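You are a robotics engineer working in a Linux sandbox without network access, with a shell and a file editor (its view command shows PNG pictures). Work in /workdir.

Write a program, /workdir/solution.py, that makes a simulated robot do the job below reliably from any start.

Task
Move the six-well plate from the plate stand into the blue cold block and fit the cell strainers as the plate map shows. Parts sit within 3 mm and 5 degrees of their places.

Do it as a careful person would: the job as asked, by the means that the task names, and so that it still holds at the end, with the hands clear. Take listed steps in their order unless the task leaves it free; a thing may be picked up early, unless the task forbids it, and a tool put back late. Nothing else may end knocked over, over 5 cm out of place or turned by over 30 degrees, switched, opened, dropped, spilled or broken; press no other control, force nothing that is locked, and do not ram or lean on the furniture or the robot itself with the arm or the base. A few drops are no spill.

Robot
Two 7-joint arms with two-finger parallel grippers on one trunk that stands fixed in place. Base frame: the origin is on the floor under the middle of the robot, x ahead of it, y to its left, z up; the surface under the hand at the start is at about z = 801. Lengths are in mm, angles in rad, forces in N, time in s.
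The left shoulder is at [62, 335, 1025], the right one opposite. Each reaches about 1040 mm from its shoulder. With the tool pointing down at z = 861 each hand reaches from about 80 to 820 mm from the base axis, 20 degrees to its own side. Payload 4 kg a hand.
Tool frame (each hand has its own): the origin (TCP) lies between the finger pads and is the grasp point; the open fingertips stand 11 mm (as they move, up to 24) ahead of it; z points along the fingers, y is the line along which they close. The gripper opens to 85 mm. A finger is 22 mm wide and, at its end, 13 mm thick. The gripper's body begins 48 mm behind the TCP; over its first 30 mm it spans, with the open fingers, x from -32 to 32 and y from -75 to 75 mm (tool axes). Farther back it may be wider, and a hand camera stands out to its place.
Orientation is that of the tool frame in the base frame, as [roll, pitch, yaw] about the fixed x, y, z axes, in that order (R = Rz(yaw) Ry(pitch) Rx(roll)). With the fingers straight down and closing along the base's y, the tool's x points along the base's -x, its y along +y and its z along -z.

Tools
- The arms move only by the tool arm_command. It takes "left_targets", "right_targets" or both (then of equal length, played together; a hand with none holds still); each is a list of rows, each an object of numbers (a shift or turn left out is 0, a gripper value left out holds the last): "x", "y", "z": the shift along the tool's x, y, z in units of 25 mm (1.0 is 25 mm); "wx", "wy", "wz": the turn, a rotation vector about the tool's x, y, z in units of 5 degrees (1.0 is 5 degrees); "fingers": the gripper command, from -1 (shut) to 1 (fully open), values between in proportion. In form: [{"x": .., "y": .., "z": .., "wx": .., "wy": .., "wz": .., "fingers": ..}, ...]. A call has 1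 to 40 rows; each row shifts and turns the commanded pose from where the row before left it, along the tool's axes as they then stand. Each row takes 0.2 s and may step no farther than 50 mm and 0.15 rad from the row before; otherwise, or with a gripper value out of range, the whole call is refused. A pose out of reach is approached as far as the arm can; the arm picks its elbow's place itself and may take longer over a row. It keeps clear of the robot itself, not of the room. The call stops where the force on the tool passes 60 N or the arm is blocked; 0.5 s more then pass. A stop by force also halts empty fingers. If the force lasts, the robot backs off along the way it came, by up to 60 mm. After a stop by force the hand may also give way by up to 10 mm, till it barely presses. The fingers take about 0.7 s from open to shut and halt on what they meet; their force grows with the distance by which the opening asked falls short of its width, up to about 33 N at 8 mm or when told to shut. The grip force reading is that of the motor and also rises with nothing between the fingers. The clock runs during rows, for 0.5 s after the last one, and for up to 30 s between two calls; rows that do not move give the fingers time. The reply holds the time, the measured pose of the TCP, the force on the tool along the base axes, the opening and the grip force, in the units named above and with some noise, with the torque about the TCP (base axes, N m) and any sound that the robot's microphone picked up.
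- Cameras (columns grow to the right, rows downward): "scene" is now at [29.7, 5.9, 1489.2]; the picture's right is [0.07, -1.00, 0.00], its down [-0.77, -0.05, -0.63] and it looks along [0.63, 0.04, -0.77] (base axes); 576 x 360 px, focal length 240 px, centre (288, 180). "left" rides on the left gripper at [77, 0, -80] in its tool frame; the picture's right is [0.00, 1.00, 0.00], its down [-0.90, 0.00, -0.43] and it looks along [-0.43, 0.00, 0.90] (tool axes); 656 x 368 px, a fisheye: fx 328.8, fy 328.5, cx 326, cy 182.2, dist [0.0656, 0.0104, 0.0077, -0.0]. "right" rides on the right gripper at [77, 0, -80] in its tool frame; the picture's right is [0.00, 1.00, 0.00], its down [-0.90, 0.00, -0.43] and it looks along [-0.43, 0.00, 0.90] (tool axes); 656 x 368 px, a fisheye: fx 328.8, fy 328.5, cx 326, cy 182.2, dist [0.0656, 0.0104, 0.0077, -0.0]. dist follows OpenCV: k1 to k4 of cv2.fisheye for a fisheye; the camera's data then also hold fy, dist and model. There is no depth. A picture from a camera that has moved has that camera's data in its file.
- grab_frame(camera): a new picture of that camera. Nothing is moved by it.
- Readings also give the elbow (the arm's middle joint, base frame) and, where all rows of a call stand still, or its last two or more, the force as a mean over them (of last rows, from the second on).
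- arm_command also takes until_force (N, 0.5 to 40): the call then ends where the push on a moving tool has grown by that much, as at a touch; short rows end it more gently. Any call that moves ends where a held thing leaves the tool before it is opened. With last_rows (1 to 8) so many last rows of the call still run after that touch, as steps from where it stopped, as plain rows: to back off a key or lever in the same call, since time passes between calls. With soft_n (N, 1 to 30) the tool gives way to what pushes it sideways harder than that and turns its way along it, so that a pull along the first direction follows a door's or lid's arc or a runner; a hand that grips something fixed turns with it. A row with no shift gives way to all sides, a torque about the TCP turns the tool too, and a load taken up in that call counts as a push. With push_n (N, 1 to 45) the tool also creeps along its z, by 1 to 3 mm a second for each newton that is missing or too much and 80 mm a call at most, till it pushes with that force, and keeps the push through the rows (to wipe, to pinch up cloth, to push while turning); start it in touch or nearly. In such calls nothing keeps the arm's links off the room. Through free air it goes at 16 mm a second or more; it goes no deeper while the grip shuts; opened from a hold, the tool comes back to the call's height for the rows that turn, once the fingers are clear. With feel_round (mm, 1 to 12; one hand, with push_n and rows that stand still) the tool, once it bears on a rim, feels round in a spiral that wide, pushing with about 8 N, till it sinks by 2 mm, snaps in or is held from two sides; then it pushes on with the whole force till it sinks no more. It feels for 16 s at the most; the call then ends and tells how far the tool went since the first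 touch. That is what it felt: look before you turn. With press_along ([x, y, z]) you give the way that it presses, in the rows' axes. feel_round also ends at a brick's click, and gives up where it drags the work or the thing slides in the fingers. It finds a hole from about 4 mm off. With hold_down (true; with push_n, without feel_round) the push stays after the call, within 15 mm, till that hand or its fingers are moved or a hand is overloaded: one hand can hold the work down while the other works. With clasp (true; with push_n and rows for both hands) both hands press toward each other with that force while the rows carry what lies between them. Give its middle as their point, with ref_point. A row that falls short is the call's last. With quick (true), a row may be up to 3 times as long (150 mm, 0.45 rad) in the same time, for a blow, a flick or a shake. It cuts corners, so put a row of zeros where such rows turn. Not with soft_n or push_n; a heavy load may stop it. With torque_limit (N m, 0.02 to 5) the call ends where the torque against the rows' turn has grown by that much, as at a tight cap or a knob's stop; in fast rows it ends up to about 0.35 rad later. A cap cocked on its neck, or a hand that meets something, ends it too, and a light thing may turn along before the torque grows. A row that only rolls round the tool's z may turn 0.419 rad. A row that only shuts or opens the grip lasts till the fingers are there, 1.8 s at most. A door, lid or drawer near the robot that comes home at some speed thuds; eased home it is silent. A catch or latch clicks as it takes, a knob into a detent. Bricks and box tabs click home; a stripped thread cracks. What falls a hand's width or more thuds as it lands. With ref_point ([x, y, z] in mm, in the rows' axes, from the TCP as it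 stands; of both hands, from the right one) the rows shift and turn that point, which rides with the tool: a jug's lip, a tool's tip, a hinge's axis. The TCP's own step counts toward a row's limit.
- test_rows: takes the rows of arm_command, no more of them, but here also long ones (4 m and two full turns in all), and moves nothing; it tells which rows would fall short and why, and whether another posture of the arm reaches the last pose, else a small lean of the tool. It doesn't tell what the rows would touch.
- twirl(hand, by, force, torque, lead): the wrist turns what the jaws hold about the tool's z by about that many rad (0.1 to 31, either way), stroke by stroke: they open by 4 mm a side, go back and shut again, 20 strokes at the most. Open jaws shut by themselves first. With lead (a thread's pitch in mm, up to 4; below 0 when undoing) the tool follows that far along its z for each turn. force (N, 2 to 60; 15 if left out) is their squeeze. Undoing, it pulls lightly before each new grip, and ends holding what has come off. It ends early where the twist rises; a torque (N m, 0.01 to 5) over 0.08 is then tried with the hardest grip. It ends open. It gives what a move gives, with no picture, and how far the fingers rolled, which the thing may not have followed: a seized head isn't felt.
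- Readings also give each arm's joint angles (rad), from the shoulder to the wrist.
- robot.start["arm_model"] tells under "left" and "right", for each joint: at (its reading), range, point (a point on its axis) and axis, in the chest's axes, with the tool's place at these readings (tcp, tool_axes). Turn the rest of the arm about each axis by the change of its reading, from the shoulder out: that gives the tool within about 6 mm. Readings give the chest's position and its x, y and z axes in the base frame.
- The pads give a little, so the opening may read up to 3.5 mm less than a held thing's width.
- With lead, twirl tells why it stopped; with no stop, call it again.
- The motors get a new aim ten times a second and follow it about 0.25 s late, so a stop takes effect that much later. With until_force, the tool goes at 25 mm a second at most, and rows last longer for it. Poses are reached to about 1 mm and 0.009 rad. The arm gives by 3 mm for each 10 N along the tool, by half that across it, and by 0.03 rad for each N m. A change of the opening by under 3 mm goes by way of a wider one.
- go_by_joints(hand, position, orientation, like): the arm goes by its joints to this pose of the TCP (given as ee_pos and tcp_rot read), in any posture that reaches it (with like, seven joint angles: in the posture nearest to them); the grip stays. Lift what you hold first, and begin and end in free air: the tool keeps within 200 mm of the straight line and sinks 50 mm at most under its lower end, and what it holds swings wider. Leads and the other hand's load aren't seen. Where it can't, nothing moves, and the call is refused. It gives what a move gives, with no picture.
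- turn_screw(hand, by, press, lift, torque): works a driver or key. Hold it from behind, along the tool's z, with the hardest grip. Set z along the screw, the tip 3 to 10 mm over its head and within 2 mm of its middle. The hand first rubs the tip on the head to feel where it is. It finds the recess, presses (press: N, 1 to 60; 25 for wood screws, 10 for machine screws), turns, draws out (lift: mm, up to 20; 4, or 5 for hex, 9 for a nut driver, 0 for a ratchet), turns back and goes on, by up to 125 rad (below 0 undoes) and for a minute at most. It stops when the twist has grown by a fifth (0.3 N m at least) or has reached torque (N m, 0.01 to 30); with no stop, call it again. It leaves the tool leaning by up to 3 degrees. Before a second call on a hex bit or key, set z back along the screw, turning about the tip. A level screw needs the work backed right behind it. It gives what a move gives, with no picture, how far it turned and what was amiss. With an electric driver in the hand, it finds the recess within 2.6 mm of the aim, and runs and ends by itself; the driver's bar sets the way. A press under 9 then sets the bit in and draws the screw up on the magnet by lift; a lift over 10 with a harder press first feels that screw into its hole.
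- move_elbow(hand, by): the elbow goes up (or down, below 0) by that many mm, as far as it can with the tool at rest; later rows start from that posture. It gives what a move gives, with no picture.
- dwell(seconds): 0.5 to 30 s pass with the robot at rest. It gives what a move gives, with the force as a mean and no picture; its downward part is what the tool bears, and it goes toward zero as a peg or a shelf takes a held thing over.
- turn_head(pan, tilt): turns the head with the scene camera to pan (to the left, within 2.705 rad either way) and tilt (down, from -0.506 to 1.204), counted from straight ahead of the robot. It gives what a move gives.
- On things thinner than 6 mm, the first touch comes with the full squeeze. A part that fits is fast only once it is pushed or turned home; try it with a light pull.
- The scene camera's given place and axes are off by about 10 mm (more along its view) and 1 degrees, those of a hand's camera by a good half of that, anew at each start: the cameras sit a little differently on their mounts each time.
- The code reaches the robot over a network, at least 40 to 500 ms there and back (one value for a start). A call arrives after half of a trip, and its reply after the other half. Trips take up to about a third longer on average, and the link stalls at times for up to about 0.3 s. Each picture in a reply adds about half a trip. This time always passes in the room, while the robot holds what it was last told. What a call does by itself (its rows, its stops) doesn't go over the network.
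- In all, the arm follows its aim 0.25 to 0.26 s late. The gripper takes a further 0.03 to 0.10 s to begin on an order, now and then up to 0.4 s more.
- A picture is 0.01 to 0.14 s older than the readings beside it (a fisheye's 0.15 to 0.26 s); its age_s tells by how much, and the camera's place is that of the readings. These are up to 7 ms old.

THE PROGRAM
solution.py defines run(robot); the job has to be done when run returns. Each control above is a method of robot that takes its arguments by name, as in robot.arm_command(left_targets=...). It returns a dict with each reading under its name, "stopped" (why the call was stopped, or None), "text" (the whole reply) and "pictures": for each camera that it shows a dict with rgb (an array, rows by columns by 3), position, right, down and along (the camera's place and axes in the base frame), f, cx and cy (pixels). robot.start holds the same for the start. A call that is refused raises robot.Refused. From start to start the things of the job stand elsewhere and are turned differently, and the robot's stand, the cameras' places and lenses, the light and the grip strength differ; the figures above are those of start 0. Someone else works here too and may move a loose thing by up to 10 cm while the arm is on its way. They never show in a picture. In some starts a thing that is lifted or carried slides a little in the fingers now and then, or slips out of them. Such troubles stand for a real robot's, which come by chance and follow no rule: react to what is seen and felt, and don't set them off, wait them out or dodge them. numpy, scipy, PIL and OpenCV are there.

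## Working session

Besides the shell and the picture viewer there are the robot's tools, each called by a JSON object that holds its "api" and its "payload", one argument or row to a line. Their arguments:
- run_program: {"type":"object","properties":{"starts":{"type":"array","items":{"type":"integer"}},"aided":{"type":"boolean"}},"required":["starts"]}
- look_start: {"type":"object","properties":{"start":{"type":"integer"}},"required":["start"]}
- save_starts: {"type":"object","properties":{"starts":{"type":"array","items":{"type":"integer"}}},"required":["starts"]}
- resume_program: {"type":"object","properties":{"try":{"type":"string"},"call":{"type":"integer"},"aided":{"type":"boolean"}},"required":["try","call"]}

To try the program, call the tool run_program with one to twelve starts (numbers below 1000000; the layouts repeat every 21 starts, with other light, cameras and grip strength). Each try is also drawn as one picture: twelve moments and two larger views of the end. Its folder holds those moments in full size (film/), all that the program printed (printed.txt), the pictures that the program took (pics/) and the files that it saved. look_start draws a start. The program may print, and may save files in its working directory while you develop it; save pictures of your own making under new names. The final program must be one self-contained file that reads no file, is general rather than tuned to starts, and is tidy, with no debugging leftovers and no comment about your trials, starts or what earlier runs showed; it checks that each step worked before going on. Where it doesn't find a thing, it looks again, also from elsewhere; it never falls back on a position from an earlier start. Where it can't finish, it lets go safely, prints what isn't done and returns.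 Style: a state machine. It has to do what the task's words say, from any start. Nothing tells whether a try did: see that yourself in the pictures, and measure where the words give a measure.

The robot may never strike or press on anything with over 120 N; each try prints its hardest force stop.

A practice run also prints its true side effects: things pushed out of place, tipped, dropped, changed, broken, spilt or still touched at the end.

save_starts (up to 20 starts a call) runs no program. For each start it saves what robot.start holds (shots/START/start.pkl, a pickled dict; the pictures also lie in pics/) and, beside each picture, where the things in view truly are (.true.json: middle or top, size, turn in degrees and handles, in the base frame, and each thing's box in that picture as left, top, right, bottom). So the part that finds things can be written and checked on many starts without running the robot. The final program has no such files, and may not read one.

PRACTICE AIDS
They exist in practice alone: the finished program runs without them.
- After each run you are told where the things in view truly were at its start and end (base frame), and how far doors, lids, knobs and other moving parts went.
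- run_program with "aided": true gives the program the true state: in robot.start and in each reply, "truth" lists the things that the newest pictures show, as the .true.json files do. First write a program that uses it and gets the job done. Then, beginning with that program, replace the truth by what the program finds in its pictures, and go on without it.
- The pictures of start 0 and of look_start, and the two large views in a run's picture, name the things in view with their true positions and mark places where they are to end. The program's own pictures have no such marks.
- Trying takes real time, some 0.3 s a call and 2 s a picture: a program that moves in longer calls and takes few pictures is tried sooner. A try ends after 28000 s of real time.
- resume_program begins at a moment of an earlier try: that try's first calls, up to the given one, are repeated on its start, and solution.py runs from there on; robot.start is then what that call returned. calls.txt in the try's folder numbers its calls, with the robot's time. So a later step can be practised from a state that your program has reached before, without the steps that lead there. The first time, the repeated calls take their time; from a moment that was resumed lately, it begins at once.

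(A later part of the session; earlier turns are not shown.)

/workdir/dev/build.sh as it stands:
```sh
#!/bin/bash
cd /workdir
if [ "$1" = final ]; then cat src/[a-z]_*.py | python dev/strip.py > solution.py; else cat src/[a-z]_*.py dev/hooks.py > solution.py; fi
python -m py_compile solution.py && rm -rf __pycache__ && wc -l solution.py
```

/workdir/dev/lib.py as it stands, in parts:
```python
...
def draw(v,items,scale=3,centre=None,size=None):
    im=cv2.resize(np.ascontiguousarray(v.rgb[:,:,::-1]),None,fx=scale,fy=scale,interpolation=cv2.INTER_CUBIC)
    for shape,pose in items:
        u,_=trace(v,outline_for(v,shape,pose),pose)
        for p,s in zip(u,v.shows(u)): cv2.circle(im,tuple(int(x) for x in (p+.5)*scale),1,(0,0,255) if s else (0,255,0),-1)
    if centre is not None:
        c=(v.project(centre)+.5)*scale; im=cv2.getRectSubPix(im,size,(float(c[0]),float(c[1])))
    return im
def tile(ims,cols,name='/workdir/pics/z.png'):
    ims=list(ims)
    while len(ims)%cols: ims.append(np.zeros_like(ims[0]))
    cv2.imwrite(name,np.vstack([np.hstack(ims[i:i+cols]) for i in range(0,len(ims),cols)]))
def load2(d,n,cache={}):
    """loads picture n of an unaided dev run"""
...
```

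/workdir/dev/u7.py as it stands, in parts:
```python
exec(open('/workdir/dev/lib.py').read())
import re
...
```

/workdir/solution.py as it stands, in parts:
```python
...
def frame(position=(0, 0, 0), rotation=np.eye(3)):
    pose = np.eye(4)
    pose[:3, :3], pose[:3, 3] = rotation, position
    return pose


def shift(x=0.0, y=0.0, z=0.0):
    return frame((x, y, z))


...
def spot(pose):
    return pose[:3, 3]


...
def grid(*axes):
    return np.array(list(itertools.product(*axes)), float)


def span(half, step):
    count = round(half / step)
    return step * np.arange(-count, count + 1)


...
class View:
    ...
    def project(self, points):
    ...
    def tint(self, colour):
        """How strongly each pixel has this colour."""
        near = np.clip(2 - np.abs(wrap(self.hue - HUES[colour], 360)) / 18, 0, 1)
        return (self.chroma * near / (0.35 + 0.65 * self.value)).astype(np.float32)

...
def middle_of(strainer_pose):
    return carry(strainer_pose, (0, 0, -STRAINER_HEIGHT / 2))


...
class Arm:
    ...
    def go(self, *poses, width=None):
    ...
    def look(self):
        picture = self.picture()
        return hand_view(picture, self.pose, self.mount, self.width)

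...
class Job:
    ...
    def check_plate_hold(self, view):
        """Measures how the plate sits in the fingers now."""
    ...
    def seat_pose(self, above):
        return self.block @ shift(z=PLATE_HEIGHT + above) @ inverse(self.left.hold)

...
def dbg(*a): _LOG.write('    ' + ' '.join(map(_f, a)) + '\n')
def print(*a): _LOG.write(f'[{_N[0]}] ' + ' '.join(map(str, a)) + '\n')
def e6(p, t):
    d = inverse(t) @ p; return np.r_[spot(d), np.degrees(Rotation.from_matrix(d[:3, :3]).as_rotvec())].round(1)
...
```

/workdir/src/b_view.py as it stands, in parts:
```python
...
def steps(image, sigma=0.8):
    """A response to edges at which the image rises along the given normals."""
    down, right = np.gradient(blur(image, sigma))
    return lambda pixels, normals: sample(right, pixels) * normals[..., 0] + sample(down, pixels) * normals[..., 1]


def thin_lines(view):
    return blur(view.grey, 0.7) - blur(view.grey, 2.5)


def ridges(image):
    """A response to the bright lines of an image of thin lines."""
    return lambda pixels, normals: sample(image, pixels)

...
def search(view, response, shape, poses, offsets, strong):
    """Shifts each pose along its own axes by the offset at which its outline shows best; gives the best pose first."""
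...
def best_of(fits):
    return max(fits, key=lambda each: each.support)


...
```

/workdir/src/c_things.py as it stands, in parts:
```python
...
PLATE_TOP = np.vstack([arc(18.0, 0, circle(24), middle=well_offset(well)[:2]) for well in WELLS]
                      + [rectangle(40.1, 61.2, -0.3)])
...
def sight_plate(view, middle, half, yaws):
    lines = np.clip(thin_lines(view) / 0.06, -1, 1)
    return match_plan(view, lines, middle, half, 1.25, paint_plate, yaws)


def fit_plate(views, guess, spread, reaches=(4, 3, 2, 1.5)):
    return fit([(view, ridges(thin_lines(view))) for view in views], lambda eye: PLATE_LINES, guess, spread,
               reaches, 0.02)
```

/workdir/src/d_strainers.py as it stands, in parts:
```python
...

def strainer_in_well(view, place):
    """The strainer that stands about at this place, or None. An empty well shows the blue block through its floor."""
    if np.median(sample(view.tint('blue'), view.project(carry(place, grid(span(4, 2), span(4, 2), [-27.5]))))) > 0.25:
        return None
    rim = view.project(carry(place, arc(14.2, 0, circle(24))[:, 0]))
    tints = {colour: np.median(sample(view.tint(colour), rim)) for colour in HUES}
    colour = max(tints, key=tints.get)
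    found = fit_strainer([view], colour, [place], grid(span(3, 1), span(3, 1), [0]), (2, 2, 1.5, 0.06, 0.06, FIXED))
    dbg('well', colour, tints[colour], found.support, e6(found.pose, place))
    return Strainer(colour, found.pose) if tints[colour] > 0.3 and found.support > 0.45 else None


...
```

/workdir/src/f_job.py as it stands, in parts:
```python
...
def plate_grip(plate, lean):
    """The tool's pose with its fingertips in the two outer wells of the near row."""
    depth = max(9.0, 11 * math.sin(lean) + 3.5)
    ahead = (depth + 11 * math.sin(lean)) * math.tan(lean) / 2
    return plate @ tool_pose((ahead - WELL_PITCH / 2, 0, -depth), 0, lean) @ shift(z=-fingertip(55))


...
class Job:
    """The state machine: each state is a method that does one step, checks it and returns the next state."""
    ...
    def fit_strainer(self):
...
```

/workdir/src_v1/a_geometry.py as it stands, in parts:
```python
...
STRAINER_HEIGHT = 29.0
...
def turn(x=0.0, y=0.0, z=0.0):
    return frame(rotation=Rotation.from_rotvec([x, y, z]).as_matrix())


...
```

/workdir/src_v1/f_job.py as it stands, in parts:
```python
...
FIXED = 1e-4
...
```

View /workdir/pics/z.png

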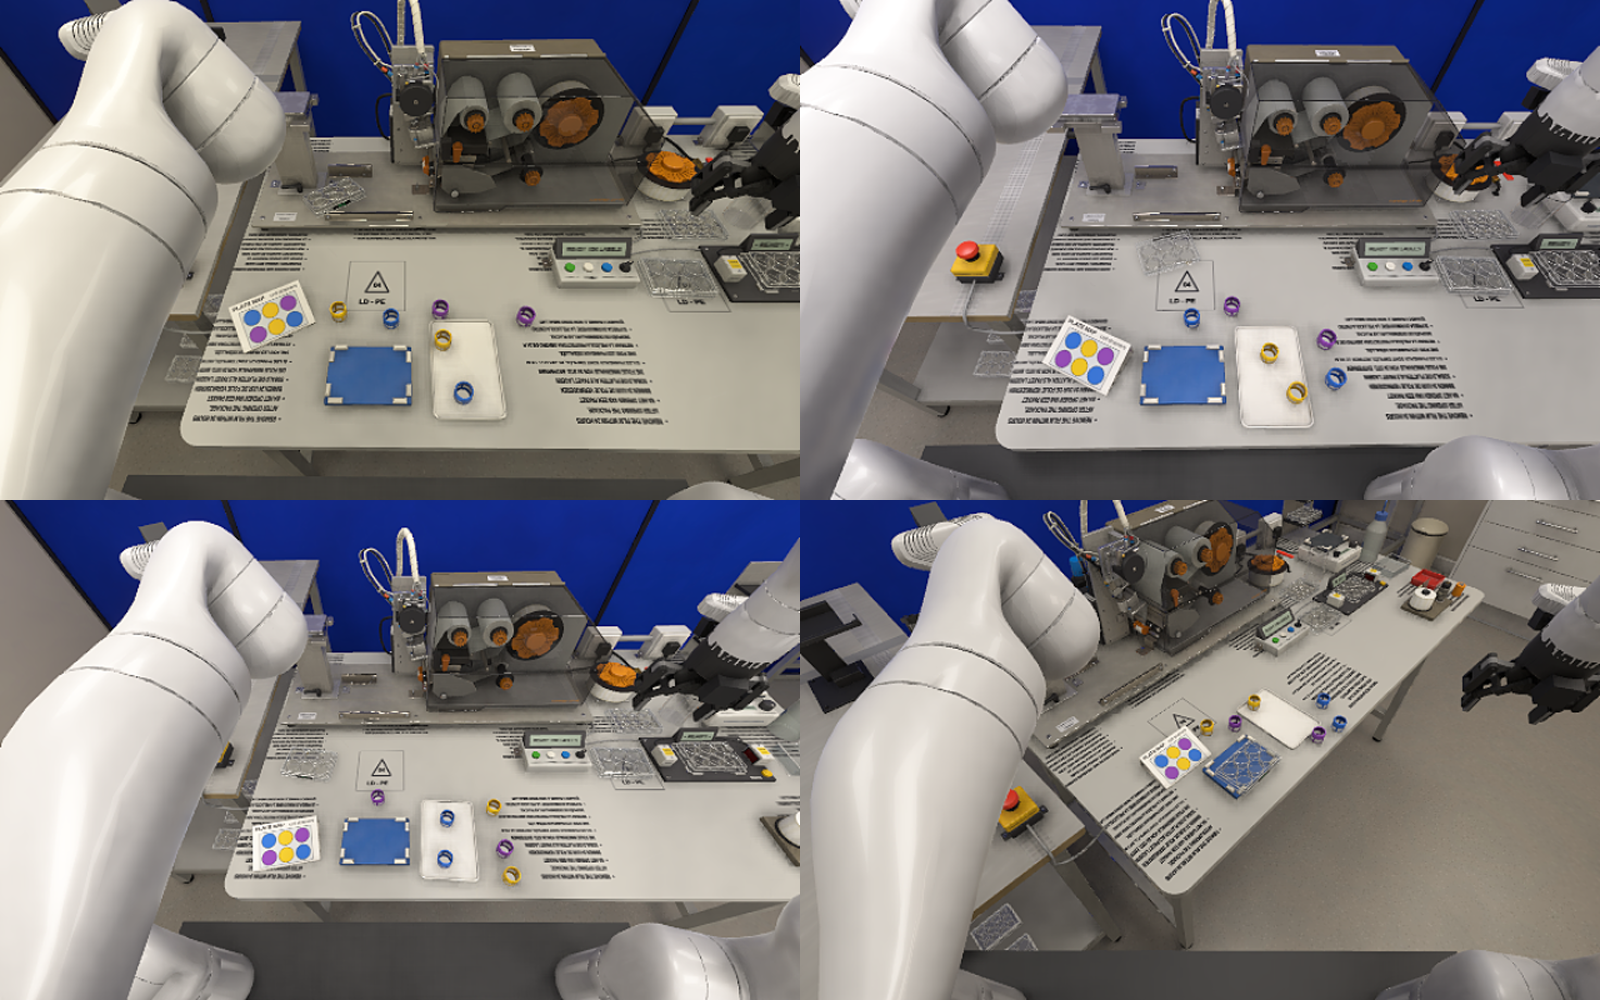

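```bash
cd /workdir; python - <<'E'
f='src/f_job.py'; s=open(f).read()
s=s.replace("depth = max(9.0, 11 * math.sin(lean) + 3.5)","depth = 15.0 - 11 * math.sin(lean)")
open(f,'w').write(s)
E
dev/build.sh; cat >> solution.py <<'E'
Job.check_plate = lambda self: None
def _rec(self):
    dbg('slip', self.left.pose, self.left.reading['t'])
Job.recover = _rec
E
cat > dev/u8.py <<'E'
exec(open('/workdir/dev/lib.py').read())
ims=[]
for d,n in (('011_start49',151),('011_start49',154),('009_start28',165)):
    v=load2(d,n); f=fit_strainer([v],'blue',[frame((265,-74,833))],grid(span(3,1),span(3,1),[0]),(3,3,2,FIXED,FIXED,FIXED))
    print(f.support,spot(f.pose)); ims.append(draw(v,[(strainer_edges,f.pose)],6,middle_of(f.pose),(420,420)))
    t=v.tint('blue'); im=cv2.resize((np.clip(t,0,1)*255).astype(np.uint8),None,fx=6,fy=6,interpolation=cv2.INTER_CUBIC); c=(v.project(middle_of(f.pose))+.5)*6
    ims.append(cv2.cvtColor(cv2.getRectSubPix(im,(420,420),(float(c[0]),float(c[1]))),cv2.COLOR_GRAY2BGR))
tile(ims[0::2]+ims[1::2],3)
E
python dev/u8.py
```

```text
1140 solution.py
0.5416666666666666 [264.91 -73.57 833.44]
0.7767857142857143 [266.11 -73.76 835.08]
0.6527777777777778 [264.87 -73.96 833.16]
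```

{"api": "run_program", "payload": {
  "starts": [32,33,34,39],
  "aided": true
}}

```text
start 32: the program ran to its end; ended at 86 s after 51 calls; force stops 0; side effects: none; picture: runs/012_start32/film.png
truly, at the start (base frame, mm): six-well plate with thermometer strip middle [793.0, 260.0, 1059.0], turned -90.0 degrees; cell strainer middle [275.0, -101.0, 818.0], turned 2.0 degrees; cell strainer middle [419.0, 24.0, 814.0], turned 26.0 degrees; cell strainer middle [372.0, -72.0, 818.0], turned 100.0 degrees; cell strainer middle [434.0, 127.0, 814.0], turned 35.0 degrees; cell strainer middle [439.0, -71.0, 814.0], turned -161.0 degrees; cell strainer middle [424.0, -234.0, 814.0], turned -90.0 degrees; print head lever middle [700.0, -108.0, 994.0], turned to -0.0 degrees (shut 0.0, open 85.0); strainer tray middle [329.0, -110.0, 804.0], turned -90.0 degrees; ribbon take-up knob middle [773.0, -138.0, 1053.0], turned to 0.0 degrees (shut 0.0, open 360.0)
truly, at the end (base frame, mm): six-well plate with thermometer strip middle [311.0, 59.0, 825.0], turned -90.0 degrees; cell strainer middle [275.0, -101.0, 818.0], turned 2.0 degrees; cell strainer middle [419.0, 24.0, 814.0], turned 26.0 degrees; cell strainer middle [372.0, -72.0, 818.0], turned 100.0 degrees; cell strainer middle [434.0, 127.0, 814.0], turned 35.0 degrees; cell strainer middle [439.0, -71.0, 814.0], turned -161.0 degrees; cell strainer middle [424.0, -234.0, 814.0], turned -90.0 degrees; cold block middle [310.0, 60.0, 811.0], turned -90.0 degrees; strainer tray middle [329.0, -110.0, 804.0], turned -90.0 degrees; plate map middle [426.0, 255.0, 816.0], turned -62.0 degrees; labeller power switch middle [528.0, -451.0, 839.0], turned to 60.0 degrees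 (shut 0.0, open 60.0); reset button middle [528.0, -414.0, 834.0], slid to -0.0 (shut 0.0, open 4.0); feed button middle [528.0, -377.0, 834.0], slid to -0.0 (shut 0.0, open 4.0); apply button middle [528.0, -339.0, 834.0], slid to -0.0 (shut 0.0, open 4.0); well plate lid middle [520.0, -562.0, 817.0], turned -93.0 degrees; six-well plate middle [520.0, -562.0, 810.0], turned -93.0 degrees
truly, parts that move: print head lever turns from 0 (shut) to 85 (open) degrees: -0 at the start, -0 to -0 on the way, -0 at the end; ribbon take-up knob turns from 0 (shut) to 360 (open) degrees: 0 at the start, 0 to 0 on the way, 0 at the end; labeller power switch turns from 0 (shut) to 60 (open) degrees: 60 at the start, 60 to 60 on the way, 60 at the end; reset button slides from 0 (shut) to 4 (open) mm: -0 at the start, -0 to -0 on the way, -0 at the end; feed button slides from 0 (shut) to 4 (open) mm: -0 at the start, -0 to -0 on the way, -0 at the end; apply button slides from 0 (shut) to 4 (open) mm: -0 at the start, -0 to -0 on the way, -0 at the end; printer cover turns from 0 (shut) to 165 (open) degrees: -0 at the start, -0 to -0 on the way, -0 at the end; ribbon supply knob turns from 0 (shut) to 360 (open) degrees: 0 at the start, 0 to 0 on the way, 0 at the end

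start 33: the program ran to its end; ended at 79 s after 47 calls; force stops 0; side effects: none; picture: runs/012_start33/film.png
truly, at the start (base frame, mm): six-well plate with thermometer strip middle [743.0, 210.0, 1059.0], turned -90.0 degrees; cell strainer middle [247.0, -259.0, 814.0], turned 34.0 degrees; cell strainer middle [369.0, -5.0, 814.0], turned -118.0 degrees; cell strainer middle [293.0, -147.0, 818.0], turned -27.0 degrees; cell strainer middle [222.0, -185.0, 818.0], turned -91.0 degrees; cell strainer middle [394.0, -85.0, 814.0], turned 89.0 degrees; cell strainer middle [322.0, -260.0, 814.0], turned 105.0 degrees; print head lever middle [650.0, -158.0, 994.0], turned to -0.0 degrees (shut 0.0, open 85.0); ribbon take-up knob middle [723.0, -188.0, 1053.0], turned to 0.0 degrees (shut 0.0, open 360.0); strainer tray middle [262.0, -148.0, 804.0], turned -90.0 degrees; printer cover middle [673.0, -337.0, 1012.0], turned to -0.0 degrees (shut 0.0, open 165.0); plate map middle [297.0, 188.0, 816.0], turned -116.0 degrees; cold block middle [260.0, 10.0, 811.0], turned -90.0 degrees; ribbon supply knob middle [725.0, -281.0, 1054.0], turned to 0.0 degrees (shut 0.0, open 360.0); plate stand nest middle [742.0, 210.0, 1018.0], slid to -0.0 (shut 0.0, open 25.0)
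truly, at the end (base frame, mm): six-well plate with thermometer strip middle [260.0, 11.0, 825.0], turned -90.0 degrees; cell strainer middle [247.0, -259.0, 814.0], turned 34.0 degrees; cell strainer middle [369.0, -5.0, 814.0], turned -118.0 degrees; cell strainer middle [293.0, -147.0, 818.0], turned -27.0 degrees; cell strainer middle [222.0, -185.0, 818.0], turned -91.0 degrees; cell strainer middle [394.0, -85.0, 814.0], turned 89.0 degrees; cell strainer middle [322.0, -260.0, 814.0], turned 105.0 degrees; cold block middle [260.0, 10.0, 811.0], turned -90.0 degrees; strainer tray middle [262.0, -148.0, 804.0], turned -90.0 degrees; plate map middle [297.0, 188.0, 816.0], turned -116.0 degrees; labeller power switch middle [478.0, -501.0, 839.0], turned to 60.0 degrees (shut 0.0, open 60.0); reset button middle [478.0, -464.0, 834.0], slid to -0.0 (shut 0.0, open 4.0); feed button middle [478.0, -427.0, 834.0], slid to -0.0 (shut 0.0, open 4.0); apply button middle [478.0, -389.0, 834.0], slid to -0.0 (shut 0.0, open 4.0); printer cover middle [673.0, -337.0, 1012.0], turned to -0.0 degrees (shut 0.0, open 165.0); well plate lid middle [470.0, -612.0, 817.0], turned -93.0 degrees
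truly, parts that move: print head lever turns from 0 (shut) to 85 (open) degrees: -0 at the start, -0 to -0 on the way, -0 at the end; ribbon take-up knob turns from 0 (shut) to 360 (open) degrees: 0 at the start, 0 to 0 on the way, 0 at the end; printer cover turns from 0 (shut) to 165 (open) degrees: -0 at the start, -0 to -0 on the way, -0 at the end; ribbon supply knob turns from 0 (shut) to 360 (open) degrees: 0 at the start, 0 to 0 on the way, 0 at the end; plate stand nest slides from 0 (shut) to 25 (open) mm: -0 at the start, -0 to -0 on the way, -0 at the end; labeller power switch turns from 0 (shut) to 60 (open) degrees: 60 at the start, 60 to 60 on the way, 60 at the end; reset button slides from 0 (shut) to 4 (open) mm: -0 at the start, -0 to -0 on the way, -0 at the end; feed button slides from 0 (shut) to 4 (open) mm: -0 at the start, -0 to -0 on the way, -0 at the end

start 34: the program ran to its end; ended at 79 s after 47 calls; force stops 0; side effects: none; picture: runs/012_start34/film.png
truly, at the start (base frame, mm): six-well plate with thermometer strip middle [793.0, 260.0, 1059.0], turned -90.0 degrees; cell strainer middle [359.0, -100.0, 818.0], turned 14.0 degrees; cell strainer middle [266.0, -87.0, 818.0], turned -171.0 degrees; cell strainer middle [233.0, -219.0, 814.0], turned -155.0 degrees; cell strainer middle [388.0, -210.0, 814.0], turned -166.0 degrees; cell strainer middle [290.0, -217.0, 814.0], turned 3.0 degrees; cell strainer middle [416.0, 60.0, 814.0], turned -95.0 degrees; print head lever middle [700.0, -108.0, 994.0], turned to -0.0 degrees (shut 0.0, open 85.0); cold block middle [310.0, 60.0, 811.0], turned -90.0 degrees; strainer tray middle [320.0, -100.0, 804.0], turned -93.0 degrees; plate map middle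 [304.0, 255.0, 816.0], turned -80.0 degrees
truly, at the end (base frame, mm): six-well plate with thermometer strip middle [310.0, 59.0, 825.0], turned -90.0 degrees; cell strainer middle [359.0, -100.0, 818.0], turned 14.0 degrees; cell strainer middle [266.0, -87.0, 818.0], turned -171.0 degrees; cell strainer middle [233.0, -219.0, 814.0], turned -155.0 degrees; cell strainer middle [388.0, -210.0, 814.0], turned -166.0 degrees; cell strainer middle [290.0, -217.0, 814.0], turned 3.0 degrees; cell strainer middle [416.0, 60.0, 814.0], turned -95.0 degrees; cold block middle [310.0, 60.0, 811.0], turned -90.0 degrees; strainer tray middle [320.0, -100.0, 804.0], turned -93.0 degrees; plate map middle [304.0, 255.0, 816.0], turned -80.0 degrees; labeller power switch middle [528.0, -451.0, 839.0], turned to 60.0 degrees (shut 0.0, open 60.0); reset button middle [528.0, -414.0, 834.0], slid to -0.0 (shut 0.0, open 4.0); feed button middle [528.0, -377.0, 834.0], slid to -0.0 (shut 0.0, open 4.0); apply button middle [528.0, -339.0, 834.0], slid to -0.0 (shut 0.0, open 4.0); well plate lid middle [520.0, -562.0, 817.0], turned -93.0 degrees; six-well plate middle [520.0, -562.0, 810.0], turned -93.0 degrees
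truly, parts that move: print head lever turns from 0 (shut) to 85 (open) degrees: -0 at the start, -0 to -0 on the way, -0 at the end; labeller power switch turns from 0 (shut) to 60 (open) degrees: 60 at the start, 60 to 60 on the way, 60 at the end; reset button slides from 0 (shut) to 4 (open) mm: -0 at the start, -0 to -0 on the way, -0 at the end; feed button slides from 0 (shut) to 4 (open) mm: -0 at the start, -0 to -0 on the way, -0 at the end; apply button slides from 0 (shut) to 4 (open) mm: -0 at the start, -0 to -0 on the way, -0 at the end; printer cover turns from 0 (shut) to 165 (open) degrees: -0 at the start, -0 to -0 on the way, -0 at the end; ribbon supply knob turns from 0 (shut) to 360 (open) degrees: 0 at the start, 0 to 0 on the way, 0 at the end; emergency stop button slides from 0 (shut) to 6 (open) mm: 0 at the start, 0 to 0 on the way, 0 at the end

start 39: the program ran to its end; ended at 79 s after 47 calls; force stops 0; side effects: none; picture: runs/012_start39/film.png
truly, at the start (base frame, mm): six-well plate with thermometer strip middle [730.0, 392.0, 1059.0], turned -45.0 degrees; cell strainer middle [731.0, -317.0, 814.0], turned 170.0 degrees; cell strainer middle [651.0, -339.0, 814.0], turned 149.0 degrees; cell strainer middle [639.0, -15.0, 814.0], turned 62.0 degrees; cell strainer middle [721.0, -137.0, 818.0], turned 82.0 degrees; cell strainer middle [615.0, -282.0, 814.0], turned 133.0 degrees; cell strainer middle [653.0, -84.0, 814.0], turned 70.0 degrees; emergency stop button middle [385.0, 358.0, 897.0], slid to 0.0 (shut 0.0, open 6.0)
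truly, at the end (base frame, mm): six-well plate with thermometer strip middle [531.0, -91.0, 825.0], turned -45.0 degrees; cell strainer middle [731.0, -317.0, 814.0], turned 170.0 degrees; cell strainer middle [651.0, -339.0, 814.0], turned 149.0 degrees; cell strainer middle [639.0, -15.0, 814.0], turned 62.0 degrees; cell strainer middle [721.0, -137.0, 818.0], turned 82.0 degrees; cell strainer middle [615.0, -282.0, 814.0], turned 133.0 degrees; cell strainer middle [653.0, -84.0, 814.0], turned 70.0 degrees; cold block middle [530.0, -92.0, 811.0], turned -45.0 degrees; plate map middle [550.0, 56.0, 816.0], turned -46.0 degrees; strainer tray middle [684.0, -195.0, 804.0], turned -45.0 degrees
truly, parts that move: emergency stop button slides from 0 (shut) to 6 (open) mm: 0 at the start, 0 to 0 on the way, 0 at the end; plate stand nest slides from 0 (shut) to 25 (open) mm: -0 at the start, -0 to -0 on the way, -0 at the end; plate stand column slides from 0 (shut) to 10 (open) mm: 0 at the start, 0 to 0 on the way, 0 at the end; front foot clamp lever turns from 0 (shut) to 80 (open) degrees: 0 at the start, 0 to 0 on the way, -0 at the end; height clamp lever turns from 0 (shut) to 80 (open) degrees: 0 at the start, 0 to 0 on the way, 0 at the end; print head lever turns from 0 (shut) to 85 (open) degrees: -0 at the start, -0 to -0 on the way, -0 at the end; wing screw turns from 0 (shut) to 180 (open) degrees: 0 at the start, 0 to 0 on the way, 0 at the end; applicator swing arm turns from 0 (shut) to 104 (open) degrees: -0 at the start, -0 to -0 on the way, -0 at the end
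```

View /workdir/pics/z.png

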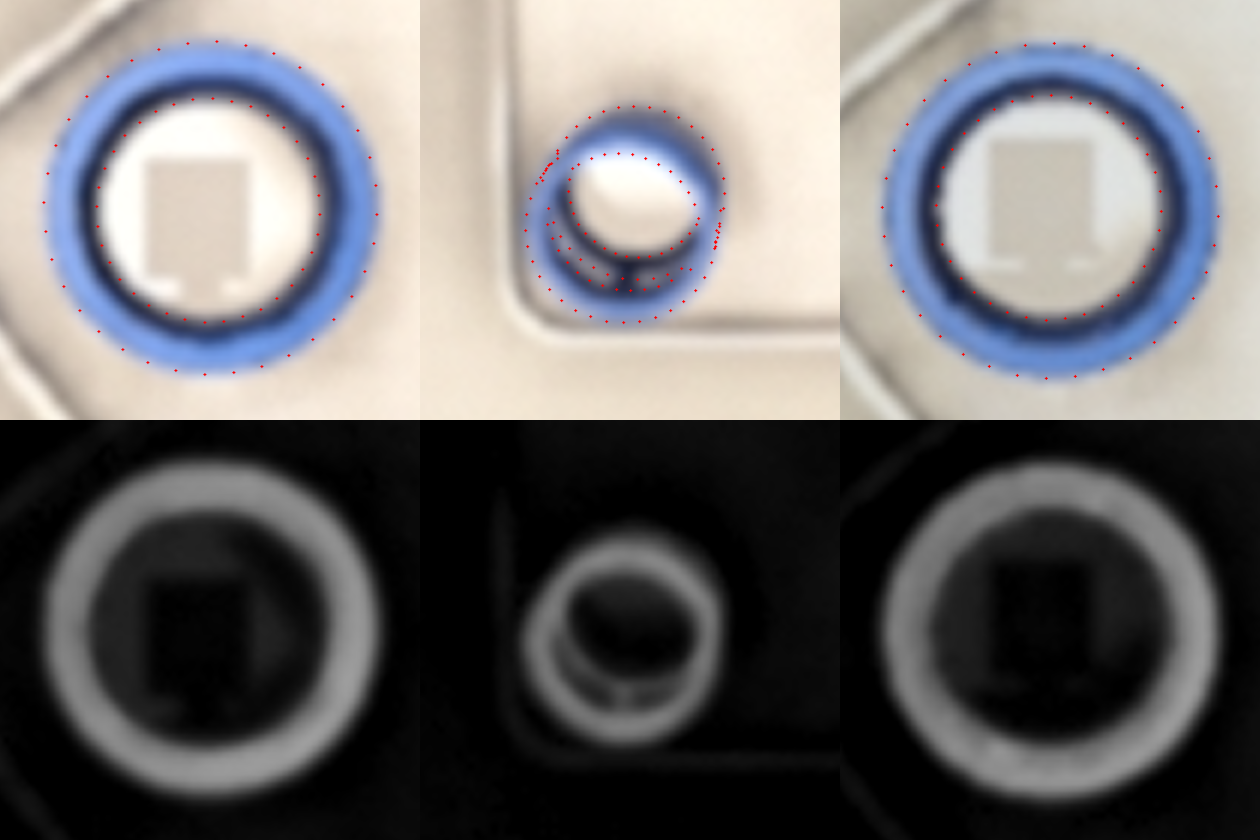

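```bash
cd /workdir; for s in 32 33 34 39; do echo == $s; grep -E "lower|width|in hand|!!" runs/012_start$s/log.txt | sed 's/  */ /g'; done; grep -h -E "in hand" runs/00[789]*/log.txt runs/011*/log.txt | python -c "
import sys,re,numpy as np
for l in sys.stdin:
    v=np.array(re.findall(r'-?\d+\.\d*',l[l.index('['):]),float)
    if np.abs(v[:3]).max()>2.7 or np.abs(v[3:6]).max()>1.6: print(re.sub(' +',' ',l.strip()))
"
```

```text
== 32
 lower left [ 0.4 -1.58 -22.81] [ 0.2 1.08 -1.09]
 width 52.20
 plate in hand 0.72 [-0.4 1.1 -0.9 -0.1 -0.1 -0.3] 52.20
 plate in hand 0.81 [ 0.1 -0. -0. 0. -0.9 -0. ] 52.20
 plate in hand 0.86 [ 0. 0. 0. 0. -0.1 0. ] 52.20
 lower left [ -0.9 0.22 -10.21] [ 0.2 -0.72 -0.19]
== 33
 lower left [ -0.32 -0.15 -23.65] [-0.78 -0.45 -0.55]
 width 52.00
 plate in hand 0.80 [-0.8 -0.3 -0.6 -0.2 -0.1 0.2] 52.00
 plate in hand 0.83 [-0.3 -0. 0.5 0.1 -2.3 -0. ] 51.70
 plate in hand 0.92 [ 0. 0. -0. 0. 0. 0.] 51.70
 lower left [ 0.15 0.87 -10.22] [-0.05 0.53 0.32]
== 34
 lower left [ -0.2 0.91 -20.63] [-0.4 1.49 2.63]
 width 51.80
 plate in hand 0.75 [-0.3 1.4 -0.8 -0.1 -0. -0.1] 51.80
 plate in hand 0.77 [ 0. 0. -0.1 0. 0.1 -0. ] 51.80
 plate in hand 0.87 [ 0. -0. 0. -0. -0.1 -0. ] 51.80
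 lower left [ -0.59 -1.4 -10.41] [ 0.29 -0.7 -0.19]
== 39
 lower left [ 0.29 -0.76 -21.92] [ 0.71 -0.44 0.72]
 width 51.80
 plate in hand 0.84 [-0.2 -0.8 -0.6 -0.1 -0.1 0.2] 51.80
 plate in hand 0.87 [-0.1 -0. 0.8 -0.1 -3.2 0. ] 51.70
 plate in hand 0.93 [-0. 0. -0. 0.1 0.1 0. ] 51.70
 lower left [ -0.63 0.87 -12.66] [0.53 0.03 0.16]
strainer in hand 0.79 [-0.4 0. 5.5 -0.2 0.8 0. ] 30.40
plate in hand 0.72 [ 1.2 -0.1 -3.9 -0.2 0.4 -0. ] 52.10
strainer in hand 0.86 [-1.8 0.1 4.5 -0.2 0.5 0. ] 30.40
plate in hand 0.21 [-0.5 0.3 -3.1 0.7 -1.4 0.2] 0.00
plate in hand 0.91 [-0. 0. 0.6 -0.1 -2.7 -0. ] 51.60
plate in hand 0.79 [ 1.1 0. -3.5 0.2 3.4 -0. ] 51.10
plate in hand 0.85 [ 0.1 -0. -4.8 0. 3. -0.1] 51.20
strainer in hand 0.79 [-0.4 0.1 2.8 0.1 1.4 0. ] 30.50
```

```bash
cd /workdir; dev/build.sh; cat >> solution.py <<'E'
def _shuttle(self):
    arm = self.left
    for i in range(24):
        self.check_plate_hold(arm.look())
        dbg('t', arm.reading['t'], 'hold', e6(arm.hold, self.h0) if hasattr(self, 'h0') else setattr(self, 'h0', arm.hold))
        arm.go(shift(y=90 * (i % 2), z=60 * (i % 2)) @ self.seat_pose(45), shift(y=-90 * (1 - i % 2), z=60 * (1 - i % 2)) @ self.seat_pose(45))
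Job.seat_plate = _shuttle
def _rec(self):
    dbg('slip', self.left.pose, self.left.reading['t'])
Job.recover = _rec
E
```

```text
1140 solution.py
```

{"api": "run_program", "payload": {
  "starts": [33,34,41],
  "aided": true
}}

```text
start 33: the program ran to its end; ended at 169 s after 116 calls; force stops 0; side effects: plate is still touched; picture: runs/013_start33/film.png
truly, at the start (base frame, mm): six-well plate with thermometer strip middle [743.0, 210.0, 1059.0], turned -90.0 degrees; cell strainer middle [247.0, -259.0, 814.0], turned 34.0 degrees; cell strainer middle [369.0, -5.0, 814.0], turned -118.0 degrees; cell strainer middle [293.0, -147.0, 818.0], turned -27.0 degrees; cell strainer middle [222.0, -185.0, 818.0], turned -91.0 degrees; cell strainer middle [394.0, -85.0, 814.0], turned 89.0 degrees; cell strainer middle [322.0, -260.0, 814.0], turned 105.0 degrees; print head lever middle [650.0, -158.0, 994.0], turned to -0.0 degrees (shut 0.0, open 85.0); ribbon take-up knob middle [723.0, -188.0, 1053.0], turned to 0.0 degrees (shut 0.0, open 360.0); strainer tray middle [262.0, -148.0, 804.0], turned -90.0 degrees; printer cover middle [673.0, -337.0, 1012.0], turned to -0.0 degrees (shut 0.0, open 165.0); plate map middle [297.0, 188.0, 816.0], turned -116.0 degrees; cold block middle [260.0, 10.0, 811.0], turned -90.0 degrees; ribbon supply knob middle [725.0, -281.0, 1054.0], turned to 0.0 degrees (shut 0.0, open 360.0); plate stand nest middle [742.0, 210.0, 1018.0], slid to -0.0 (shut 0.0, open 25.0)
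truly, at the end (base frame, mm): six-well plate with thermometer strip middle [261.0, 11.0, 870.0], turned -90.0 degrees; cell strainer middle [247.0, -259.0, 814.0], turned 34.0 degrees; cell strainer middle [369.0, -5.0, 814.0], turned -118.0 degrees; cell strainer middle [293.0, -147.0, 818.0], turned -27.0 degrees; cell strainer middle [222.0, -185.0, 818.0], turned -91.0 degrees; cell strainer middle [394.0, -85.0, 814.0], turned 89.0 degrees; cell strainer middle [322.0, -260.0, 814.0], turned 105.0 degrees; cold block middle [260.0, 10.0, 811.0], turned -90.0 degrees; strainer tray middle [262.0, -148.0, 804.0], turned -90.0 degrees; plate map middle [297.0, 188.0, 816.0], turned -116.0 degrees; labeller power switch middle [478.0, -501.0, 839.0], turned to 60.0 degrees (shut 0.0, open 60.0); reset button middle [478.0, -464.0, 834.0], slid to -0.0 (shut 0.0, open 4.0); feed button middle [478.0, -427.0, 834.0], slid to -0.0 (shut 0.0, open 4.0); apply button middle [478.0, -389.0, 834.0], slid to -0.0 (shut 0.0, open 4.0); printer cover middle [673.0, -337.0, 1012.0], turned to -0.0 degrees (shut 0.0, open 165.0); well plate lid middle [470.0, -612.0, 817.0], turned -93.0 degrees
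truly, parts that move: print head lever turns from 0 (shut) to 85 (open) degrees: -0 at the start, -0 to -0 on the way, -0 at the end; ribbon take-up knob turns from 0 (shut) to 360 (open) degrees: 0 at the start, 0 to 0 on the way, 0 at the end; printer cover turns from 0 (shut) to 165 (open) degrees: -0 at the start, -0 to -0 on the way, -0 at the end; ribbon supply knob turns from 0 (shut) to 360 (open) degrees: 0 at the start, 0 to 0 on the way, 0 at the end; plate stand nest slides from 0 (shut) to 25 (open) mm: -0 at the start, -0 to -0 on the way, -0 at the end; labeller power switch turns from 0 (shut) to 60 (open) degrees: 60 at the start, 60 to 60 on the way, 60 at the end; reset button slides from 0 (shut) to 4 (open) mm: -0 at the start, -0 to -0 on the way, -0 at the end; feed button slides from 0 (shut) to 4 (open) mm: -0 at the start, -0 to -0 on the way, -0 at the end

start 34: the program ran to its end; ended at 154 s after 103 calls; force stops 0; side effects: none; picture: runs/013_start34/film.png
truly, at the start (base frame, mm): six-well plate with thermometer strip middle [793.0, 260.0, 1059.0], turned -90.0 degrees; cell strainer middle [359.0, -100.0, 818.0], turned 14.0 degrees; cell strainer middle [266.0, -87.0, 818.0], turned -171.0 degrees; cell strainer middle [233.0, -219.0, 814.0], turned -155.0 degrees; cell strainer middle [388.0, -210.0, 814.0], turned -166.0 degrees; cell strainer middle [290.0, -217.0, 814.0], turned 3.0 degrees; cell strainer middle [416.0, 60.0, 814.0], turned -95.0 degrees; print head lever middle [700.0, -108.0, 994.0], turned to -0.0 degrees (shut 0.0, open 85.0); cold block middle [310.0, 60.0, 811.0], turned -90.0 degrees; strainer tray middle [320.0, -100.0, 804.0], turned -93.0 degrees; plate map middle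 [304.0, 255.0, 816.0], turned -80.0 degrees
truly, at the end (base frame, mm): six-well plate with thermometer strip middle [310.0, 71.0, 828.0], turned -91.0 degrees; cell strainer middle [359.0, -100.0, 818.0], turned 14.0 degrees; cell strainer middle [266.0, -87.0, 818.0], turned -171.0 degrees; cell strainer middle [233.0, -219.0, 814.0], turned -155.0 degrees; cell strainer middle [388.0, -210.0, 814.0], turned -166.0 degrees; cell strainer middle [290.0, -217.0, 814.0], turned 3.0 degrees; cell strainer middle [416.0, 60.0, 814.0], turned -95.0 degrees; cold block middle [310.0, 60.0, 811.0], turned -90.0 degrees; plate map middle [304.0, 255.0, 816.0], turned -80.0 degrees; strainer tray middle [320.0, -100.0, 804.0], turned -93.0 degrees; labeller power switch middle [528.0, -451.0, 839.0], turned to 60.0 degrees (shut 0.0, open 60.0); reset button middle [528.0, -414.0, 834.0], slid to -0.0 (shut 0.0, open 4.0); feed button middle [528.0, -377.0, 834.0], slid to -0.0 (shut 0.0, open 4.0); apply button middle [528.0, -339.0, 834.0], slid to -0.0 (shut 0.0, open 4.0); well plate lid middle [520.0, -562.0, 817.0], turned -93.0 degrees; six-well plate middle [520.0, -562.0, 810.0], turned -93.0 degrees
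truly, parts that move: print head lever turns from 0 (shut) to 85 (open) degrees: -0 at the start, -0 to -0 on the way, -0 at the end; labeller power switch turns from 0 (shut) to 60 (open) degrees: 60 at the start, 60 to 60 on the way, 60 at the end; reset button slides from 0 (shut) to 4 (open) mm: -0 at the start, -0 to -0 on the way, -0 at the end; feed button slides from 0 (shut) to 4 (open) mm: -0 at the start, -0 to -0 on the way, -0 at the end; apply button slides from 0 (shut) to 4 (open) mm: -0 at the start, -0 to -0 on the way, -0 at the end; printer cover turns from 0 (shut) to 165 (open) degrees: -0 at the start, -0 to -0 on the way, -0 at the end; ribbon supply knob turns from 0 (shut) to 360 (open) degrees: 0 at the start, 0 to 0 on the way, 0 at the end; emergency stop button slides from 0 (shut) to 6 (open) mm: 0 at the start, 0 to 0 on the way, 0 at the end

start 41: the program ran to its end; ended at 205 s after 114 calls; force stops 0; side effects: plate is still touched; picture: runs/013_start41/film.png
truly, at the start (base frame, mm): six-well plate with thermometer strip middle [695.0, 427.0, 1059.0], turned -45.0 degrees; cell strainer middle [617.0, -136.0, 818.0], turned 139.0 degrees; cell strainer middle [641.0, -276.0, 814.0], turned -57.0 degrees; cell strainer middle [570.0, 22.0, 814.0], turned -163.0 degrees; cell strainer middle [624.0, -4.0, 814.0], turned -51.0 degrees; cell strainer middle [761.0, -193.0, 814.0], turned -65.0 degrees; cell strainer middle [506.0, 99.0, 814.0], turned 6.0 degrees; emergency stop button middle [350.0, 393.0, 897.0], slid to 0.0 (shut 0.0, open 6.0); plate map middle [336.0, 94.0, 816.0], turned -50.0 degrees; cold block middle [495.0, -57.0, 811.0], turned -45.0 degrees
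truly, at the end (base frame, mm): six-well plate with thermometer strip middle [497.0, -56.0, 871.0], turned -45.0 degrees; cell strainer middle [617.0, -136.0, 818.0], turned 139.0 degrees; cell strainer middle [641.0, -276.0, 814.0], turned -57.0 degrees; cell strainer middle [570.0, 22.0, 814.0], turned -163.0 degrees; cell strainer middle [624.0, -4.0, 814.0], turned -51.0 degrees; cell strainer middle [761.0, -193.0, 814.0], turned -65.0 degrees; cell strainer middle [506.0, 99.0, 814.0], turned 6.0 degrees; cold block middle [495.0, -57.0, 811.0], turned -45.0 degrees; strainer tray middle [630.0, -147.0, 804.0], turned -50.0 degrees; plate map middle [336.0, 94.0, 816.0], turned -50.0 degrees
truly, parts that move: emergency stop button slides from 0 (shut) to 6 (open) mm: 0 at the start, 0 to 0 on the way, 0 at the end; plate stand nest slides from 0 (shut) to 25 (open) mm: -0 at the start, -0 to -0 on the way, -0 at the end; plate stand column slides from 0 (shut) to 10 (open) mm: 0 at the start, 0 to 0 on the way, 0 at the end; front foot clamp lever turns from 0 (shut) to 80 (open) degrees: 0 at the start, 0 to 0 on the way, 0 at the end; height clamp lever turns from 0 (shut) to 80 (open) degrees: 0 at the start, 0 to 0 on the way, 0 at the end; applicator swing arm turns from 0 (shut) to 104 (open) degrees: -0 at the start, -0 to -0 on the way, -0 at the end; print head lever turns from 0 (shut) to 85 (open) degrees: -0 at the start, -0 to -0 on the way, -0 at the end; applicator pad slides from 0 (shut) to 90 (open) mm: 0 at the start, 0 to 0 on the way, 0 at the end
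```

```bash
cd /workdir; for s in 33 34 41; do echo == $s; grep -E "lower|width|in hand|!!|slip" runs/013_start$s/log.txt | sed -e 's/  */ /g' -e 's/plate in hand//' | awk '{printf "%s |", $0} NR%3==0{print ""}'; echo; done
```

```text
== 33
 lower left [ 0.16 -0.52 -21.4 ] [0.54 1.22 0.4 ] | width 52.10 |  0.76 [ 0.8 1.3 -1. 0.1 -0.1 0.2] 52.10 |
  0.79 [ 0. 0. 0.1 -0.1 0. -0. ] 52.10 |  0.81 [-0. 0. -0.1 0.1 -0. 0. ] 52.10 |  0.85 [ 0. 0. 0. -0. 0. 0.] 52.10 |
  0.81 [-0. 0. -0. 0.1 0. 0. ] 52.10 |  0.83 [-0. -0. 0. -0.1 -0.1 0. ] 52.10 |  0.82 [-0. 0. -0. 0.1 0.1 -0. ] 52.10 |
  0.86 [ 0. -0. -0. -0. -0. 0.] 52.10 |  0.83 [-0. 0. 0. -0. -0. -0.] 52.10 |  0.82 [-0. -0. 0.1 -0.1 -0. 0. ] 52.10 |
  0.82 [-0. 0. -0. 0.1 0. -0. ] 52.10 |  0.85 [-0. 0. 0. -0. -0. 0.] 52.10 |  0.81 [-0. -0. -0. 0.1 0. 0. ] 52.10 |
  0.84 [-0. -0. 0.1 -0.1 -0.1 0. ] 52.10 |  0.80 [-0. 0. -0. 0.1 -0. -0. ] 52.10 |  0.84 [ 0. -0. 0.1 -0.1 -0. 0. ] 52.10 |
  0.81 [-0. 0. -0.1 0.1 -0. 0. ] 52.10 |  0.86 [-0. -0. 0. -0. -0. -0.] 52.10 |  0.83 [-0. 0. -0. 0. -0. -0.] 52.10 |
  0.84 [-0. -0. -0. 0. -0.1 -0. ] 52.10 |  0.84 [-0. 0. 0. 0. -0. 0.] 52.10 |  0.80 [-0.4 -0. 0.7 0. -3.6 -0. ] 51.70 |
  0.82 [-0.1 0. -0.1 0. 0.1 -0. ] 51.70 |  0.81 [ 0. -0. 0.1 -0.1 -0. 0. ] 51.70 |  0.82 [-0. 0. -0. 0. -0. -0.] 51.70 |

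== 34
 lower left [ 0.56 -0.12 -21.22] [0.34 0.82 0.92] | width 52.00 |  0.76 [ 0.3 0.8 -2.1 -0.1 0. -0. ] 52.00 |
  0.82 [ 0.1 -0. 0.3 0. -3.2 0.1] 52.00 |  0.83 [ 0. 0. -0. 0.1 0. -0. ] 51.50 |  0.81 [ 0. 0. 0.6 -0. -3.4 0. ] 51.50 |
  0.80 [-0. 0. -0. 0. -0.1 0. ] 51.50 |  0.81 [ 0. -0. 0. -0. 0.1 -0. ] 51.50 |  0.80 [-0. 0. 0. 0. -0.1 -0. ] 51.50 |
  0.81 [ 0. -0. -0. -0. 0.1 -0. ] 51.50 |  0.80 [-0. 0. 0. 0. -0.1 -0. ] 51.50 |  0.85 [-0. -0. -0. -0. 0. -0.] 51.50 |
  0.81 [-0. 0. 0. 0. -0.1 -0. ] 51.50 |  0.81 [ 0. -0. 0. -0.1 0. -0. ] 51.50 |  0.79 [-0. -0. -0. 0.1 -0. -0. ] 51.50 |
  0.81 [ 0. -0. 0. -0.1 0.1 0. ] 51.50 |  0.81 [-0. 0. -0. 0.1 -0.1 -0. ] 51.50 |  0.79 [ 0. -0. 0. -0.1 0.1 0. ] 51.50 |
  0.80 [-0. 0. -0. 0.1 -0.1 -0. ] 51.50 |  0.80 [ 0. -0. 0. -0.1 0.1 0. ] 51.50 |  0.81 [-0. -0. -0. 0.1 -0.1 -0. ] 51.50 |
  0.80 [-0. 0. 0. -0.1 0. 0. ] 51.50 |  0.81 [ 0. -0. -0. 0.1 -0. -0. ] 51.50 |  0.81 [-0. 0. 0. -0. 0.1 -0. ] 51.50 |
  0.80 [-0. -0. 0. 0.1 -0.1 -0. ] 51.50 | !! 103 arm_command stopped in row 10 (left hand): the held thing left the tool; the commanded pose is now the measured one ((heard, thud)) | slip [288.8 127.2 936.9] yaw 0.0 tilt 168.1 154.10 |

== 41
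 lower left [ 0.03 0.12 -21.42] [-0.73 -0.52 -1.08] | width 52.00 |  0.76 [-0.7 0.2 -2.2 0.7 -0.2 0.1] 52.00 |
  0.84 [ 0. 0. 0. -0.1 0. -0. ] 52.00 |  0.84 [-0. -0. -0.1 0.1 0. -0.1] 52.00 |  0.91 [-0. 0. -0. -0. 0. 0.] 52.00 |
  0.85 [-0. -0. 0. 0.1 -0.1 -0. ] 52.00 |  0.91 [ 0. 0. -0. -0. 0. 0.1] 52.00 |  0.83 [-0. -0. 0. 0. -0.1 -0.1] 52.00 |
  0.89 [ 0. 0. 0. -0.1 0. 0.1] 52.00 |  0.82 [-0.3 0. 0.5 -0.1 -2.5 -0.1] 51.70 |  0.85 [ 0. -0. -0. -0. -0. 0.] 51.70 |
  0.84 [-0. -0. 0. 0. -0. -0.1] 51.70 |  0.90 [-0.2 0.1 -0.6 -0.6 -4.2 0.2] 51.10 |  0.86 [-0. -0. 0. 0. 0. -0.1] 51.10 |
  0.88 [ 0.1 0. -3.6 -0.1 -0.2 0.1] 51.10 |  0.87 [-0. -0. -0. 0.1 -0. -0.1] 51.10 |  0.87 [ 0. 0. -0. -0.1 -0. 0.1] 51.10 |
  0.85 [ 0. -0. 0. 0. 0. -0.1] 51.10 |  0.88 [ 0. -0. -0. -0. 0. 0.1] 51.10 |  0.85 [-0. 0. 0. 0. -0. -0.1] 51.10 |
  0.87 [ 0. 0. -0. -0.1 0. 0.1] 51.10 |  0.85 [-0. -0. -0. 0.1 0. -0.1] 51.10 |  0.83 [ 0.1 0. -2.4 -0.1 3.1 0. ] 51.10 |
  0.84 [-0. -0. 0. 0.1 0.1 -0. ] 51.10 |  0.85 [ 0. 0. -0. -0.1 -0. 0.1] 51.10 |  0.84 [-0. -0. -0. 0.1 0. -0.1] 51.10 |
```

```bash
cd /workdir; python - <<'E'
def sub(f,a,b):
    s=open(f).read(); assert s.count(a)==1,(f,a,s.count(a)); open(f,'w').write(s.replace(a,b))
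sub('src/c_things.py','''               reaches, 0.02)
''','''               reaches, 0.02)


def plate_in(view, middle, half, yaw):
    """The plate near middle, level or tipped, turned to within a right angle of yaw."""
    sighting = sight_plate(view, middle, half, yaw + span(math.pi / 2, 0.075)).pose
    plate = fit_plate([view], sighting, (3, 3, 5, 0.01, 0.01, 0.05))
    if plate.support < 0.65:
        tipped = [sighting @ shift(z=z) @ turn(x, y, about)
                  for x, y, about, z in grid(span(0.24, 0.08), span(0.24, 0.08), span(0.04, 0.04), span(10, 10))]
        guesses = search(view, ridges(thin_lines(view)), lambda eye: PLATE_TOP, tipped,
                         grid(span(5, 1), span(5, 1), [0]), 0.06)[:4]
        plate = best_of([plate] + [fit_plate([view], guess, (3, 3, 6, 0.06, 0.06, 0.05)) for guess in guesses])
    dbg('sight plate', sighting, plate)
    return plate
''')
f='src/d_strainers.py'
sub(f,'''def strainer_in_well(view, place):''','''def strainer_near(view, colour, middles, reach, attitudes):
    """The best fit of a strainer whose middle is within reach of one of these, in one of the attitudes."""
    offsets = grid(span(reach, 1.25), span(reach, 1.25), [0])
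    fits = []
    for attitude in attitudes:
        guesses = [frame(middle) @ attitude @ shift(z=STRAINER_HEIGHT / 2) for middle in middles]
        looks = [(view, steps(view.tint(colour)))]
        fits.append(None)
    return best_of(fits)


def strainer_in_well(view, place):''')
E
sed -n '/^def search/,/^def best_of/p' src/b_view.py; grep -n "search(" src/*.py
```

```text
def search(view, response, shape, poses, offsets, strong):
    """Shifts each pose along its own axes by the offset at which its outline shows best; gives the best pose first."""
    found = []
    for pose in poses:
        outline = outline_for(view, shape, pose)
        _, normals = trace(view, outline, pose)
        pixels = view.project(carry(pose, outline[:, :1] + offsets))
        scores = (np.tanh(response(pixels, normals[:, None]) / strong) * view.shows(pixels)).mean(0)
        found.append(Fit(pose @ frame(offsets[scores.argmax()]), scores.max()))
    return [each.pose for each in sorted(found, key=lambda each: -each.support)]


def best_of(fits):
src/b_view.py:135:def search(view, response, shape, poses, offsets, strong):
src/b_view.py:214:    guess = search(views[0], steps(mean, 1.5), lambda eye: edges,
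src/c_things.py:86:        guesses = search(view, ridges(thin_lines(view)), lambda eye: PLATE_TOP, tipped,
src/d_strainers.py:41:    likely = search(views[-1], looks[-1][1], strainer_edges, guesses, offsets, 0.1)[:4]
```

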